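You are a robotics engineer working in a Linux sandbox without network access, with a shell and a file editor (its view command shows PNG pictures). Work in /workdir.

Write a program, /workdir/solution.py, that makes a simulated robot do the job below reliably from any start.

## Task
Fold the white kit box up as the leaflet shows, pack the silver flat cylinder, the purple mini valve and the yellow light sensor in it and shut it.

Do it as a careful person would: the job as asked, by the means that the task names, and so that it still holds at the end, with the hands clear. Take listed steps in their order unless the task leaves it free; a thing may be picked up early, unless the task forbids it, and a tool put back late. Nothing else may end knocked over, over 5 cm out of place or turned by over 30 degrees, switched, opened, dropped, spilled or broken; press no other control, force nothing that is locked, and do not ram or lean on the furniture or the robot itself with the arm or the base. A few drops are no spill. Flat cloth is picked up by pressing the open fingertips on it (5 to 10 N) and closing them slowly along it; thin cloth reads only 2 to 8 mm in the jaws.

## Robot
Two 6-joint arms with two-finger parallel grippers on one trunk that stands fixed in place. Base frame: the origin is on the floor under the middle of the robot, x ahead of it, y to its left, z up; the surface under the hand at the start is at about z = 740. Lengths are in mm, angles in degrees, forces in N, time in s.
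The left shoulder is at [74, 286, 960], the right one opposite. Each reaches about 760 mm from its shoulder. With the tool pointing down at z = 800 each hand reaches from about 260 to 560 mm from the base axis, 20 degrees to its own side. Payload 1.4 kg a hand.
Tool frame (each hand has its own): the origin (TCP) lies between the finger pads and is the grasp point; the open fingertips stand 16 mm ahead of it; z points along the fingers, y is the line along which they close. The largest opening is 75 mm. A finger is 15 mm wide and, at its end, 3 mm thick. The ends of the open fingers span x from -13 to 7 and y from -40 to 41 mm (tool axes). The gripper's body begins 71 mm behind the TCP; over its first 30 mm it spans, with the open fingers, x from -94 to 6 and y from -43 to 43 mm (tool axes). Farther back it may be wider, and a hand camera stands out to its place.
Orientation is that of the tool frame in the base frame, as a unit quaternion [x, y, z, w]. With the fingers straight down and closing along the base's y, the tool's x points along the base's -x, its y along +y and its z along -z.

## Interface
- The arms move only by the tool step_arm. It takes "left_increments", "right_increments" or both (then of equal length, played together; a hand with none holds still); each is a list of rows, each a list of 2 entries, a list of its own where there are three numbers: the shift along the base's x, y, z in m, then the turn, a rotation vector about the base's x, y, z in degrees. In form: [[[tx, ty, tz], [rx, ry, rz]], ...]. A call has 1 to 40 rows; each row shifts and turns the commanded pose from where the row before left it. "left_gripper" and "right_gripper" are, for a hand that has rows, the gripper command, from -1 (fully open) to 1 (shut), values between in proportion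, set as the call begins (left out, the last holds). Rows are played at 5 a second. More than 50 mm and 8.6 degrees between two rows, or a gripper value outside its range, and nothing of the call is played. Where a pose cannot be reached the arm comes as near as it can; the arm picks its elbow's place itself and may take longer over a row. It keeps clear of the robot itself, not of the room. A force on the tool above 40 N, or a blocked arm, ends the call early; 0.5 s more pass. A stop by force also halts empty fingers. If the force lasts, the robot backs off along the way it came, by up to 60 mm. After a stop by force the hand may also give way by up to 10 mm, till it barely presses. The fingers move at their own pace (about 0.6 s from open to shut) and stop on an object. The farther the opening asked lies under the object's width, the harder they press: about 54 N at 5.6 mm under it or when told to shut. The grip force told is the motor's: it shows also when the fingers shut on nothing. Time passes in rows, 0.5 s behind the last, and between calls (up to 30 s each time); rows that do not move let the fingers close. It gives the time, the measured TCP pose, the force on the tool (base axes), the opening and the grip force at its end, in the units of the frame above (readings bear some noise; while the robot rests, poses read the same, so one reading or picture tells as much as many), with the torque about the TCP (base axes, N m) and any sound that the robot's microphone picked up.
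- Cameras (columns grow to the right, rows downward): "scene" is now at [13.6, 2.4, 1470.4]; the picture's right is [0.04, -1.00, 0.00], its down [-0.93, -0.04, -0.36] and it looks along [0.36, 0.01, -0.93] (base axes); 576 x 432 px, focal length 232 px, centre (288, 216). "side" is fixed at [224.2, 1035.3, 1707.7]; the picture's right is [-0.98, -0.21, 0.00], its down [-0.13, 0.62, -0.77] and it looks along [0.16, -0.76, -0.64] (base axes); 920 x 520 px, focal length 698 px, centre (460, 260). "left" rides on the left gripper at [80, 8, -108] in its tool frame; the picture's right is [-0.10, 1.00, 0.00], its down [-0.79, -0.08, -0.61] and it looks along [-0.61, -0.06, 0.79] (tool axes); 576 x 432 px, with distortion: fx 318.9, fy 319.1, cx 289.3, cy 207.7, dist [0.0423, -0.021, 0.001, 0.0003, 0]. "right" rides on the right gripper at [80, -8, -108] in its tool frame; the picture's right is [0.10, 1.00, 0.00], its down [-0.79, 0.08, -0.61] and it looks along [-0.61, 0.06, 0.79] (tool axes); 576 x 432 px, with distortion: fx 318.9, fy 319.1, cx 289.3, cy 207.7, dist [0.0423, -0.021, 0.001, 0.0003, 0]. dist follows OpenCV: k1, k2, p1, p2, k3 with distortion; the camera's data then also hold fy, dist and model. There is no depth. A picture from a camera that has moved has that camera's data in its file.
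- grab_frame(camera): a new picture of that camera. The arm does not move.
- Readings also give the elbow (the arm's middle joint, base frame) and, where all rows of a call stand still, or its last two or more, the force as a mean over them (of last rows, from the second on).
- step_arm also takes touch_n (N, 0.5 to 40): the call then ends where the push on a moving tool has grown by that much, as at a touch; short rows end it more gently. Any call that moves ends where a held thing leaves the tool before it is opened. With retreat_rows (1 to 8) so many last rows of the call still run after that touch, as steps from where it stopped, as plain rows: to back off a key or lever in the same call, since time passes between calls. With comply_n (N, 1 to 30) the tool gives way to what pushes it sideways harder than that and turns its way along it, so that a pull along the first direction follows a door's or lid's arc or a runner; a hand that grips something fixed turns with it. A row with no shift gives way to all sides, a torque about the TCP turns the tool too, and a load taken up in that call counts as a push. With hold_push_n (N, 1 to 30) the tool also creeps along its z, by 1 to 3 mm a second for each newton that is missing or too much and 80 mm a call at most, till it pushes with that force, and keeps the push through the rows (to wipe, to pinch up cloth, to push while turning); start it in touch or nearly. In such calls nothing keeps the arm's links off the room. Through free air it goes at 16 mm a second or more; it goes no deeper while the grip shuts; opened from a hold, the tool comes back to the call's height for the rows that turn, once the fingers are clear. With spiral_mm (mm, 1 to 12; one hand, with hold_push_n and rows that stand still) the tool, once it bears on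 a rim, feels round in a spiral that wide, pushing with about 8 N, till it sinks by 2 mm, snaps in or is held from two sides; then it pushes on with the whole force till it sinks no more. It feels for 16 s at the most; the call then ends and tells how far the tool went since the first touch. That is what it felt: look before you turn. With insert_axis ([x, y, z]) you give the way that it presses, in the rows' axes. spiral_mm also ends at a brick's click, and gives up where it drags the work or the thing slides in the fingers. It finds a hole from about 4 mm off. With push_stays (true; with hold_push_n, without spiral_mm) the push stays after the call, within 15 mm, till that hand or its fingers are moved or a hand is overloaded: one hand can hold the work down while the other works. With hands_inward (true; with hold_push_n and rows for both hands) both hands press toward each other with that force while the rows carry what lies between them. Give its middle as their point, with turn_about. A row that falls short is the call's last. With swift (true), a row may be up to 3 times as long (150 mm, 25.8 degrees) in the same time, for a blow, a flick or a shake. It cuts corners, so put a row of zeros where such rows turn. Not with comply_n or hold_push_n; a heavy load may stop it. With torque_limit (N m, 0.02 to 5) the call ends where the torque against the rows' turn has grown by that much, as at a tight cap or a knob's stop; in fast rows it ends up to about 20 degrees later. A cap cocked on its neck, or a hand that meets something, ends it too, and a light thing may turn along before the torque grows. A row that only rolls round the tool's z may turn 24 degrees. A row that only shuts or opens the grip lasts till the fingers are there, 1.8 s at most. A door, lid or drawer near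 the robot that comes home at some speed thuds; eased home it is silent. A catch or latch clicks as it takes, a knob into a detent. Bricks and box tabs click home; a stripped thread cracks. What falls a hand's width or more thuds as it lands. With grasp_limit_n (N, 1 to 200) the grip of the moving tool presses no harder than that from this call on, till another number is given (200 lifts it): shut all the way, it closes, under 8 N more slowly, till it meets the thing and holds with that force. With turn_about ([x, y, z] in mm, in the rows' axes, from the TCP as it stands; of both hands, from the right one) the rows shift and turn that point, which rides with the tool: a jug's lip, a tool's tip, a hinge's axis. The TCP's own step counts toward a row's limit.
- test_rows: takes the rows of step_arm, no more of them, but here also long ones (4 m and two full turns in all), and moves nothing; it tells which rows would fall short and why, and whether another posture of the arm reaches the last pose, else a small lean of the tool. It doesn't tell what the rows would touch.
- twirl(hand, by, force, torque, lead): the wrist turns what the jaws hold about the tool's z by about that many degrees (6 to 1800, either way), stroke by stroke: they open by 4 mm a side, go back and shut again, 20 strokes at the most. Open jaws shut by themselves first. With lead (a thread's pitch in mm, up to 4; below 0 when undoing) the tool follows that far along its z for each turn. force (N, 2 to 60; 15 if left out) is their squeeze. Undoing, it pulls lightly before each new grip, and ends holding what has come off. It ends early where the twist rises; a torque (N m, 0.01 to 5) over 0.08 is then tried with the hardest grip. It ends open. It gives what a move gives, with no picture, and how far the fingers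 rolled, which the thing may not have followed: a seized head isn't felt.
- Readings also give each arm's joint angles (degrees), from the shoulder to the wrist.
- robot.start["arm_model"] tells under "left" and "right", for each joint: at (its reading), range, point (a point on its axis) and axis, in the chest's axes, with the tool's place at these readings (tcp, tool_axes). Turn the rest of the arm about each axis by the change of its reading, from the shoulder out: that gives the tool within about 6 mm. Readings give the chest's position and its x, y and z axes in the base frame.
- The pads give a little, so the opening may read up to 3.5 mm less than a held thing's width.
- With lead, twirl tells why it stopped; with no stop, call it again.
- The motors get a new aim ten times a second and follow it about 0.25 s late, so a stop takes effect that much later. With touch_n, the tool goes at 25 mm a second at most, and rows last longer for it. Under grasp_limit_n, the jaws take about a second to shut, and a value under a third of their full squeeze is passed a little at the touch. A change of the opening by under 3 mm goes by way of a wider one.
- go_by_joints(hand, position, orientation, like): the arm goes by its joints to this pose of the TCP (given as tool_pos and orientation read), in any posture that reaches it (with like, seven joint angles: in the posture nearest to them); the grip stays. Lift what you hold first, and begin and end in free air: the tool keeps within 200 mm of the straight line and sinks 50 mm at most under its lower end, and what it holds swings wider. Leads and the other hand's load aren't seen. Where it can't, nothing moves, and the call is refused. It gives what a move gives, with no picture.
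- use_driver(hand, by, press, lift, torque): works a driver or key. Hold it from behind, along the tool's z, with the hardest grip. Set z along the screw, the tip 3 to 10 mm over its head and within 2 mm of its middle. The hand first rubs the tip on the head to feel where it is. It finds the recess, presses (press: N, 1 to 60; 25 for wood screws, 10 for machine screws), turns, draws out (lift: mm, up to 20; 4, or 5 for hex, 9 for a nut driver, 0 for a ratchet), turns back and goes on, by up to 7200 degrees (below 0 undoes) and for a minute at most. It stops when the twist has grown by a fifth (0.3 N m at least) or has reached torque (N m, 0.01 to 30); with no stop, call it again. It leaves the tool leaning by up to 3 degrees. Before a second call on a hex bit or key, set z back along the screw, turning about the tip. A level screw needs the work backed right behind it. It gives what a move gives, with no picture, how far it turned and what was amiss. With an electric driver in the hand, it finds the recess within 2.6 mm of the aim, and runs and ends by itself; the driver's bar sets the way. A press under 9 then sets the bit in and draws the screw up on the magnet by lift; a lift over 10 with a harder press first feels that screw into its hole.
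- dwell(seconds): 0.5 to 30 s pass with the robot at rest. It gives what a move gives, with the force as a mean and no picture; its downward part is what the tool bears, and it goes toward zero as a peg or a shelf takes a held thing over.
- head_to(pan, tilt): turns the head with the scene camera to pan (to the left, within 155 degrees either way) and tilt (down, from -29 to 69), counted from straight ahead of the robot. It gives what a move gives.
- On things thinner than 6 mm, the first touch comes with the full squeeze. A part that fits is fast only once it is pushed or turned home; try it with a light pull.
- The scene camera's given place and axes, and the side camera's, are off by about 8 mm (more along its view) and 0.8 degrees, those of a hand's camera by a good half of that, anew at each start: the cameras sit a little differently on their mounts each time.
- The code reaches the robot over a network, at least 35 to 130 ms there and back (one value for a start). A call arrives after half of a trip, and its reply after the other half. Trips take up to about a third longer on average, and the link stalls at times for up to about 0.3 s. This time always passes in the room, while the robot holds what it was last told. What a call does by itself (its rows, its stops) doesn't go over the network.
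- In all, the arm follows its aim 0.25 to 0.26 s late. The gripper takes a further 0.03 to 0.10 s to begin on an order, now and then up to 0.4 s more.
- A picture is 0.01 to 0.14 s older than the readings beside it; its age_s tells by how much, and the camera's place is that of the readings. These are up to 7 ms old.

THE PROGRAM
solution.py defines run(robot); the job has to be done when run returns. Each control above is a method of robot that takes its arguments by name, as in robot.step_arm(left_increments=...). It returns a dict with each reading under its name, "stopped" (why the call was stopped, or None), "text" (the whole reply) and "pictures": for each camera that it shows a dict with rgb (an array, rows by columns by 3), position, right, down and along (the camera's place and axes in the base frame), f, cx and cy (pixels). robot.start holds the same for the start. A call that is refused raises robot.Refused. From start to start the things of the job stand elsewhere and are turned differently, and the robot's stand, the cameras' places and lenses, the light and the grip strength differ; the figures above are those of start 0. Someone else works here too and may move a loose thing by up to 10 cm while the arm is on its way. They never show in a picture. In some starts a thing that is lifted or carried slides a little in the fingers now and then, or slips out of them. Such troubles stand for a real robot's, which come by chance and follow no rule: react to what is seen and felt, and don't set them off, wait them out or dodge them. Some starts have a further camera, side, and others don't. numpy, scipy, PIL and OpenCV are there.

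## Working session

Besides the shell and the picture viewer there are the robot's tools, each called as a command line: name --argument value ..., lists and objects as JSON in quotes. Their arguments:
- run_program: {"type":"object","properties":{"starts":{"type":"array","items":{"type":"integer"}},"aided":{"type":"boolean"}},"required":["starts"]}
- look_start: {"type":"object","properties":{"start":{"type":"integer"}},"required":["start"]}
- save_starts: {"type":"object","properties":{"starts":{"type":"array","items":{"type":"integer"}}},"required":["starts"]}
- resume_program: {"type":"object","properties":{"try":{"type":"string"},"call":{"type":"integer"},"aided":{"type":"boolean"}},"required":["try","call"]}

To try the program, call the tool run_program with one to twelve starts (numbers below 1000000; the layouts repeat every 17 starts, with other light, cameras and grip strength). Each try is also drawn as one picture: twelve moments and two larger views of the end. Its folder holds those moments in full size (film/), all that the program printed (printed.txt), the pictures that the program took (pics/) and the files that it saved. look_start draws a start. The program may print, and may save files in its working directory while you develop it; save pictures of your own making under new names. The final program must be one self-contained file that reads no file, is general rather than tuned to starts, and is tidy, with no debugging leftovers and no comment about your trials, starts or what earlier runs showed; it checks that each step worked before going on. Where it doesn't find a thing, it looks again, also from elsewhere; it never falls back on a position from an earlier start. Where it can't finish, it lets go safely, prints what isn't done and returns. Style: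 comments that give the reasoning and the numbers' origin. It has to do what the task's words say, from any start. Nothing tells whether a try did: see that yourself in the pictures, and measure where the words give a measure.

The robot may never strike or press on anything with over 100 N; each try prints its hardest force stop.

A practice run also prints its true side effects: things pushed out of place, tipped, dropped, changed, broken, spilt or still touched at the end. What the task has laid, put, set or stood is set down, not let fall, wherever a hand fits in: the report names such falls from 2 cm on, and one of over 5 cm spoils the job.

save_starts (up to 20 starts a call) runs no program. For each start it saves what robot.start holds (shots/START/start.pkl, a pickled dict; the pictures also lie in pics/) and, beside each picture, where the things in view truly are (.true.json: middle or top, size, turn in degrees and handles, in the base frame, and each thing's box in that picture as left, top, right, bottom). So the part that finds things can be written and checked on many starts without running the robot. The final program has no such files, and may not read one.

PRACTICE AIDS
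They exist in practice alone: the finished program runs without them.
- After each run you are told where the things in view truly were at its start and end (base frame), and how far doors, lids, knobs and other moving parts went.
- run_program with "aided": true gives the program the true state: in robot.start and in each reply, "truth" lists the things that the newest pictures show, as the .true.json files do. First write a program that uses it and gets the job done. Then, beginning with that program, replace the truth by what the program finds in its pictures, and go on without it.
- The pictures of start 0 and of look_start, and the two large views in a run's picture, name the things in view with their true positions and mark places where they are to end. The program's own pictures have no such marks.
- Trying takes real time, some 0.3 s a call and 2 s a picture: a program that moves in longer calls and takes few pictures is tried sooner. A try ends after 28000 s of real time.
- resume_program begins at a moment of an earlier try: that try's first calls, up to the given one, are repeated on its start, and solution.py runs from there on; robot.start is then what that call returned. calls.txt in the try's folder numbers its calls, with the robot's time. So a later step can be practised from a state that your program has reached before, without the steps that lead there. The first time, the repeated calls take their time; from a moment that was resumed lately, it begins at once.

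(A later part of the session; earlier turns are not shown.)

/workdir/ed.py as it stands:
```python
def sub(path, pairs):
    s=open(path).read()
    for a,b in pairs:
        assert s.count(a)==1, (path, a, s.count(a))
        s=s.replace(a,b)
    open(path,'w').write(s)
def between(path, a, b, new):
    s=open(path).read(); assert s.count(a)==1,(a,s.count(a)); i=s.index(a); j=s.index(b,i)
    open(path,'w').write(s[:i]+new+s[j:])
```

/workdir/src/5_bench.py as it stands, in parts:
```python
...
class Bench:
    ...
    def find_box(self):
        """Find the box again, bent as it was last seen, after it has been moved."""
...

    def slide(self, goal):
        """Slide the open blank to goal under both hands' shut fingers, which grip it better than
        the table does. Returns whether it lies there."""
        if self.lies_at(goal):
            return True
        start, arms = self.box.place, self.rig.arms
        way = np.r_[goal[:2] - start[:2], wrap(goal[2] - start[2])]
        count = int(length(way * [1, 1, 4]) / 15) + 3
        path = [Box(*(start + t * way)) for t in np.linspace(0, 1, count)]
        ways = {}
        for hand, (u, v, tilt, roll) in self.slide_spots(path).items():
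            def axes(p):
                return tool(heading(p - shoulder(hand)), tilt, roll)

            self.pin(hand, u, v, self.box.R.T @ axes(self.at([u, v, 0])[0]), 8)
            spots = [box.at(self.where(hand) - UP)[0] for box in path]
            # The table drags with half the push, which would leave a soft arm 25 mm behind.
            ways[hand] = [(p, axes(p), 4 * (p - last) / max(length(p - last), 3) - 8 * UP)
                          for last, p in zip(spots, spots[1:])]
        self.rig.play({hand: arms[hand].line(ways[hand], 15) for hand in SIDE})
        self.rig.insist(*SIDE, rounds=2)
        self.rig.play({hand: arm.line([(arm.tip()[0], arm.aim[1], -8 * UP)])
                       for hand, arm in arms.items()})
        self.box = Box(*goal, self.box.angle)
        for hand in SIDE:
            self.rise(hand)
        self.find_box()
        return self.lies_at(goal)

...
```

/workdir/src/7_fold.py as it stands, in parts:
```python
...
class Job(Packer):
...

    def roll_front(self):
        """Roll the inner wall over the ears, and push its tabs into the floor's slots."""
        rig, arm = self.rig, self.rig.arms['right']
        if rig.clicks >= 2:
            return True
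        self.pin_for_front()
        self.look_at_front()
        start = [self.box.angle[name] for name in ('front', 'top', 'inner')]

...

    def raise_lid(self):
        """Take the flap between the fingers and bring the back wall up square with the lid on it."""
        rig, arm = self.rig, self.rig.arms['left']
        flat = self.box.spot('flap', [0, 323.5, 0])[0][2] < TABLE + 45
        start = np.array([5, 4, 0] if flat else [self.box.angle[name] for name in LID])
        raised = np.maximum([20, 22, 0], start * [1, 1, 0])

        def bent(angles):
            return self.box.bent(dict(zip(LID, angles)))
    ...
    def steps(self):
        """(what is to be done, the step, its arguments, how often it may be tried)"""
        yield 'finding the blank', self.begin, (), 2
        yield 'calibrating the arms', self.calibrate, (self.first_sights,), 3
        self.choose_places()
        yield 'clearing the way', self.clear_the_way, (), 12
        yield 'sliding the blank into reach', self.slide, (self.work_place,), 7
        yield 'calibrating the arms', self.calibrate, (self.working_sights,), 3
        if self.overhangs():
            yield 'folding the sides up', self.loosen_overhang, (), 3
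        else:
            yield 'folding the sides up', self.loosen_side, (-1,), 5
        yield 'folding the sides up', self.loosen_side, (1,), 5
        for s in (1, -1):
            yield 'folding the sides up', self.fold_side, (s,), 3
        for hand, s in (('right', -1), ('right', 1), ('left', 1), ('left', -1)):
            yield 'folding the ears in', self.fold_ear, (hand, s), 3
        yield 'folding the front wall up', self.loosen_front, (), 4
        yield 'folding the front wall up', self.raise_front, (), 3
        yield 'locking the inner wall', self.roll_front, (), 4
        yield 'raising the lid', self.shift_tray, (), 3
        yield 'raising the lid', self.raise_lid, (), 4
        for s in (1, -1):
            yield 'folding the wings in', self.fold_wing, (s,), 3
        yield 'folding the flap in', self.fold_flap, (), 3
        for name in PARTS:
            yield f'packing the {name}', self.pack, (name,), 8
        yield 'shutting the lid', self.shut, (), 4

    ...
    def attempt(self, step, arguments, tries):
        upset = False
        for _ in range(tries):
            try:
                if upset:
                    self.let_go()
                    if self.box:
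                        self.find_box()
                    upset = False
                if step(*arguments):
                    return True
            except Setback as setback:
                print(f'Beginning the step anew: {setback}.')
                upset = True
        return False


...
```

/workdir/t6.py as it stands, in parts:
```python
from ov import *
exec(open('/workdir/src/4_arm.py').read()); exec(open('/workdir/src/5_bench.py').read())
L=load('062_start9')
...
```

resume_program --try "063_start21" --call 298 --aided true

```text
start 21: the program ran to its end; ended at 909 s after 69 calls; force stops 0; side effects: none; picture: runs/064_start21/film.png
truly, at the start (base frame, mm): white kit box middle [324.0, -35.0, 741.0], turned -157.0 degrees; silver flat cylinder middle [293.0, 281.0, 749.0], turned -16.0 degrees; white kit box inside top [325.0, -37.0, 743.0], turned -157.0 degrees; purple mini valve middle [448.0, -438.0, 749.0], turned -86.0 degrees; yellow light sensor middle [474.0, -546.0, 749.0], turned -90.0 degrees; white kit box front wall middle [283.0, 62.0, 741.0], turned to -0.0 degrees (shut 90.0, open 0.0); white kit box wall top middle [272.0, 87.0, 741.0], turned to -0.0 degrees (shut 90.0, open 0.0); white kit box inner wall middle [261.0, 112.0, 741.0], turned to 0.0 degrees (shut 90.0, open 0.0); white kit box right front ear middle [176.0, 18.0, 741.0], turned to -0.0 degrees (shut 90.0, open 0.0); white kit box right side middle [218.0, -81.0, 741.0], turned to 0.0 degrees (shut 90.0, open 0.0); white kit box left front ear middle [388.0, 109.0, 741.0], turned to -0.0 degrees (shut 90.0, open 0.0); white kit box left side middle [431.0, 11.0, 741.0], turned to 0.0 degrees (shut 90.0, open 0.0); white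 kit box back wall middle [366.0, -132.0, 741.0], turned to -0.0 degrees (shut 90.0, open 0.0); white kit box right lid wing middle [311.0, -269.0, 741.0], turned to 0.0 degrees (shut 90.0, open 0.0); white kit box right back ear middle [260.0, -178.0, 741.0], turned to 0.0 degrees (shut 90.0, open 0.0); white kit box lid middle [406.0, -225.0, 741.0], turned to 0.0 degrees (shut 90.0, open 0.0)
truly, at the end (base frame, mm): white kit box middle [408.0, 100.0, 741.0], turned 163.0 degrees; silver flat cylinder middle [328.0, 357.0, 749.0], turned 13.0 degrees; white kit box inside top [408.0, 98.0, 743.0], turned 163.0 degrees; purple mini valve middle [448.0, -438.0, 749.0], turned -86.0 degrees; yellow light sensor middle [474.0, -546.0, 749.0], turned -90.0 degrees
truly, parts that move: white kit box front wall turns from 90 (shut) to 0 (open) degrees: -0 at the start, -0 to 90.7 on the way, 89.4 at the end; white kit box wall top turns from 90 (shut) to 0 (open) degrees: -0 at the start, -0.2 to 98.3 on the way, 84.8 at the end; white kit box inner wall turns from 90 (shut) to 0 (open) degrees: 0 at the start, 0 to 108.8 on the way, 94.3 at the end; white kit box right front ear turns from 90 (shut) to 0 (open) degrees: -0 at the start, -27.4 to 155 on the way, 89.6 at the end; white kit box right side turns from 90 (shut) to 0 (open) degrees: 0 at the start, 0 to 145.9 on the way, 88.9 at the end; white kit box left front ear turns from 90 (shut) to 0 (open) degrees: -0 at the start, -16.2 to 155.1 on the way, 89.6 at the end; white kit box left side turns from 90 (shut) to 0 (open) degrees: 0 at the start, 0 to 141.9 on the way, 88.9 at the end; white kit box back wall turns from 90 (shut) to 0 (open) degrees: -0 at the start, -1 to 90.6 on the way, 42.5 at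 the end
```

```bash
cd /workdir; cut -c1-190 runs/064_start21/log.txt | sed 's/roll_front/rf/; s/raise_lid/rl/' | tail -n +8
```

```text
 305 rf:1804 r[-14 -87 35] e[-4 -2 0] F[0 0 -5] g44 inner=17 top=98 front=89 front_ear-=91 front_ear+=93 side-=90 side+=91
 306 rf:1804 r[-13 -86 12] e[-3 -1 -8] F[0 0 -4] g30 box=(361,-57,-1,1) inner=52 front=91
 307 rf:1804 r[-13 -86 3] e[-3 -1 -7] F[0 -1 -5] g30 inner=55
 308 rf:1808 r[-13 -85 6] e[-3 0 -4] F[1 -1 1] g9 box=(361,-56,-1,2) inner=109 top=71 front_ear+=90 side+=88
 309 rf:1809 r[-15 -87 11] e[-5 1 -1] F[1 0 2] g30 box=(361,-56,-1,1) inner=102 top=77
 310 rf:1817 r[-12 -78 24] e[-2 2 0] F[0 0 2] g20 
 311 rf:1818 r[-10 -80 25] e[0 0 1] F[0 0 0] g20 inner=100
 312 rf:1819 r[-10 -81 25] e[0 -1 1] F[1 0 4] g9 top=79
 313 rf:1821 r[-10 -82 24] e[0 -2 10] F[0 1 -21] g9 
 314 rf:1822 r[-10 -81 25] e[0 1 1] F[0 0 2] g9 
 315 rf:1817 r[-10 -81 25] e[0 -1 1] F[1 1 1] g20 
 316 rf:1819 r[-10 -81 25] e[0 -1 1] F[1 1 2] g9 
 317 rf:1821 r[-10 -81 6] e[0 -1 -8] F[0 0 -15] g9 inner=94 top=86 NOTE ['heard: click, click']
 318 rf:1822 r[-9 -80 6] e[0 1 0] F[-1 0 -6] g9 
 319 rf:1825 r[-13 -81 4] e[-3 -1 -2] F[0 0 0] g24 front=89
 320 rf/rise:1826 r[-13 -80 100] e[-3 0 0] F[1 0 1] g24 
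DONE 15 rf
STEP 16 shift_tray call 320
 321 shift_tray/travel:1851 l[-1 60 98] e[0 0 -2] F[0 0 0] g0 box=(362,-57,-1,1)
 322 shift_tray/travel:1851 l[-2 250 128] e[-2 0 -2] F[0 1 2] g0 flap=0 wing+=1 wing-=1
 323 shift_tray/take_front_wall:1852 r[-13 -79 85] e[-3 -1 0] F[0 0 0] g30 
 324 LOOK right d [-5.4 -1.4 -0.2] err [-3.6 -2.6 -1.6] 58/94 
 325 shift_tray/take_front_wall:1852 r[-11 -80 26] e[-1 -2 0] F[0 1 -1] g30 
 326 shift_tray/take_front_wall:1852 r[-13 -79 24] e[-3 -1 -2] F[0 0 1] g9 box=(362,-57,-2,1)
 327 shift_tray:1854 r[-12 -76 26] e[-2 2 0] F[0 0 0] g9 box=(407,-95,17,2)
 328 shift_tray:1855 r[-11 -78 25] e[-1 0 -1] F[0 0 1] g9 box=(408,-96,17,2)
 329 shift_tray/leave_front_wall:1856 r[-11 -78 25] e[-1 0 -1] F[0 0 1] g30 
 330 shift_tray/leave_front_wall:1856 r[-13 -78 84] e[-3 0 -1] F[0 0 1] g30 
 331 LOOK right d [0.8 1.8 -0.1] err [-3.2 -5.2 -1.1] 68/100 
DONE 16 shift_tray
STEP 17 rl call 331
 332 rl/travel:1889 l[20 350 28] e[-5 0 -3] F[0 0 1] g75 
 333 rl:1890 l[22 345 10] e[-3 2 -3] F[0 -1 0] g75 
 334 rl:1891 l[27 344 12] e[2 1 -1] F[0 -1 0] g75 
 335 rl:1891 l[27 344 13] e[2 1 0] F[-1 -1 0] g75 
 336 rl:1891 l[26 344 13] e[1 1 0] F[0 -1 0] g75 
 337 rl/take_front_wall:1894 r[-14 -79 88] e[-3 0 -2] F[0 0 2] g30 
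 338 rl/take_front_wall:1894 r[-14 -79 83] e[-4 -1 -2] F[0 0 2] g30 
 339 LOOK right d [-0.4 -0.7 -0.1] err [-3.6 -5.9 -1.2] 63/92 
 340 rl/take_front_wall:1894 r[-12 -79 26] e[-2 -1 0] F[0 0 0] g30 
 341 rl/take_front_wall:1894 r[-12 -79 26] e[-2 -1 0] F[0 0 -3] g9 box=(408,-97,17,2)
 342 rl:1895 r[-12 -89 26] e[-2 -5 -1] F[0 1 -1] g9 box=(411,-102,16,19,'tilt',13) lid=-2
 343 rl:1896 l[22 305 13] e[-3 -1 0] F[0 0 0] g75 
 344 rl:1898 r[-12 -79 26] e[-2 -1 0] F[0 0 2] g9 box=(408,-99,17,2) lid=3
 345 rl/leave_front_wall:1899 r[-13 -76 26] e[-3 2 0] F[0 0 2] g30 
 346 rl/leave_front_wall:1899 r[-14 -76 83] e[-4 2 -2] F[0 0 2] g30 
 347 LOOK right d [1. 0.7 0.4] err [-2.5 -2.2 -0.7] 48/96 
 348 rl/pin_for_lid:1900 r[-15 -76 88] e[-3 2 -2] F[0 0 2] g30 
 349 rl/pin_for_lid:1900 r[-2 -15 88] e[-2 0 -2] F[0 0 2] g0 
 350 rl/pin_for_lid:1900 r[-3 -15 13] e[-3 0 -1] F[0 0 2] g0 
 351 rl/pin_for_lid:1900 r[-5 -14 10] e[-5 1 -4] F[0 -1 2] g0 
 352 rl/pin_for_lid:1900 r[3 -14 17] e[3 1 3] F[0 -1 3] g0 
 353 rl/pin_for_lid:1900 r[-7 -14 11] e[-7 1 -3] F[0 0 3] g0 box=(409,-100,17,2)
 354 rl/pin_for_lid:1900 r[-5 -15 5] e[-5 0 2] F[0 0 -20] g0 box=(409,-100,17,1)
 355 rl:1902 l[26 260 130] e[1 4 -3] F[0 -1 0] g41 flap=2 lid=23
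 356 rl:1904 l[24 258 129] e[-1 2 -5] F[0 0 1] g2 
 357 rl:1909 l[27 7 203] e[2 -2 3] F[0 -4 -1] g2 box=(408,-100,17,1) flap=-50 back=91 lid=30
 359 rl:1913 l[24 216 175] e[-1 2 -2] F[0 1 2] g2 flap=-16 lid=14 back=43
 360 rl:1915 l[24 215 175] e[-1 1 -1] F[0 1 2] g30 flap=-20
 361 rl:1916 l[24 261 214] e[-1 0 -2] F[0 1 1] g30 
 362 LOOK scene d [3. -2. 0.8] err [0.4 -3.3 0.1] back=43(42) flap=-19(-20) lid=13(None) 295/460 
DONE 17 rl
Not done: folding the wings in, and all that comes after it.
 363 let_go:2139 l[24 262 213] e[-1 -1 0] F[0 1 1] g46 
 364 let_go:2141 l[24 305 249] e[-2 0 0] F[0 1 2] g46 
 365 let_go/park:2142 l[-87 736 228] e[0 -1 -2] F[0 0 1] g75 
 366 let_go/park:2142 r[-12 -8 225] e[-2 4 0] F[0 -1 0] g0 
 367 let_go/park:2142 r[-424 -365 232] e[1 -1 2] F[0 0 -2] g74 
END 367 {'box': (408, -100, 17, 1), 'cylinder': (328, -357, 167, 9), 'valve': (448, 438, -94, 9), 'sensor': (474, 546, -90, 9)}
```

```bash
cd /workdir; python3 - <<'EOF'
from ed import *
sub('src/7_fold.py', [('''        yield 'calibrating the arms', self.calibrate, (self.working_sights,), 3
''', '''        yield 'calibrating the arms', self.calibrate, (self.working_sights,), 3
        yield 'sliding the blank into reach', self.slide, (self.work_place, 9), 4
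''')])
sub('src/5_bench.py', [("def slide(self, goal):", "def slide(self, goal, within=7):"), ('''        if self.lies_at(goal):
            return True
        start, arms''', '''        if self.lies_at(goal, within):
            return True
        start, arms'''), ('''        self.find_box()
        return self.lies_at(goal)

    def lies_at(self, goal, within=7):''', '''        self.find_box()
        return self.lies_at(goal, within)

    def lies_at(self, goal, within):''')])
EOF
./build dev
```

```text
(no output)
```

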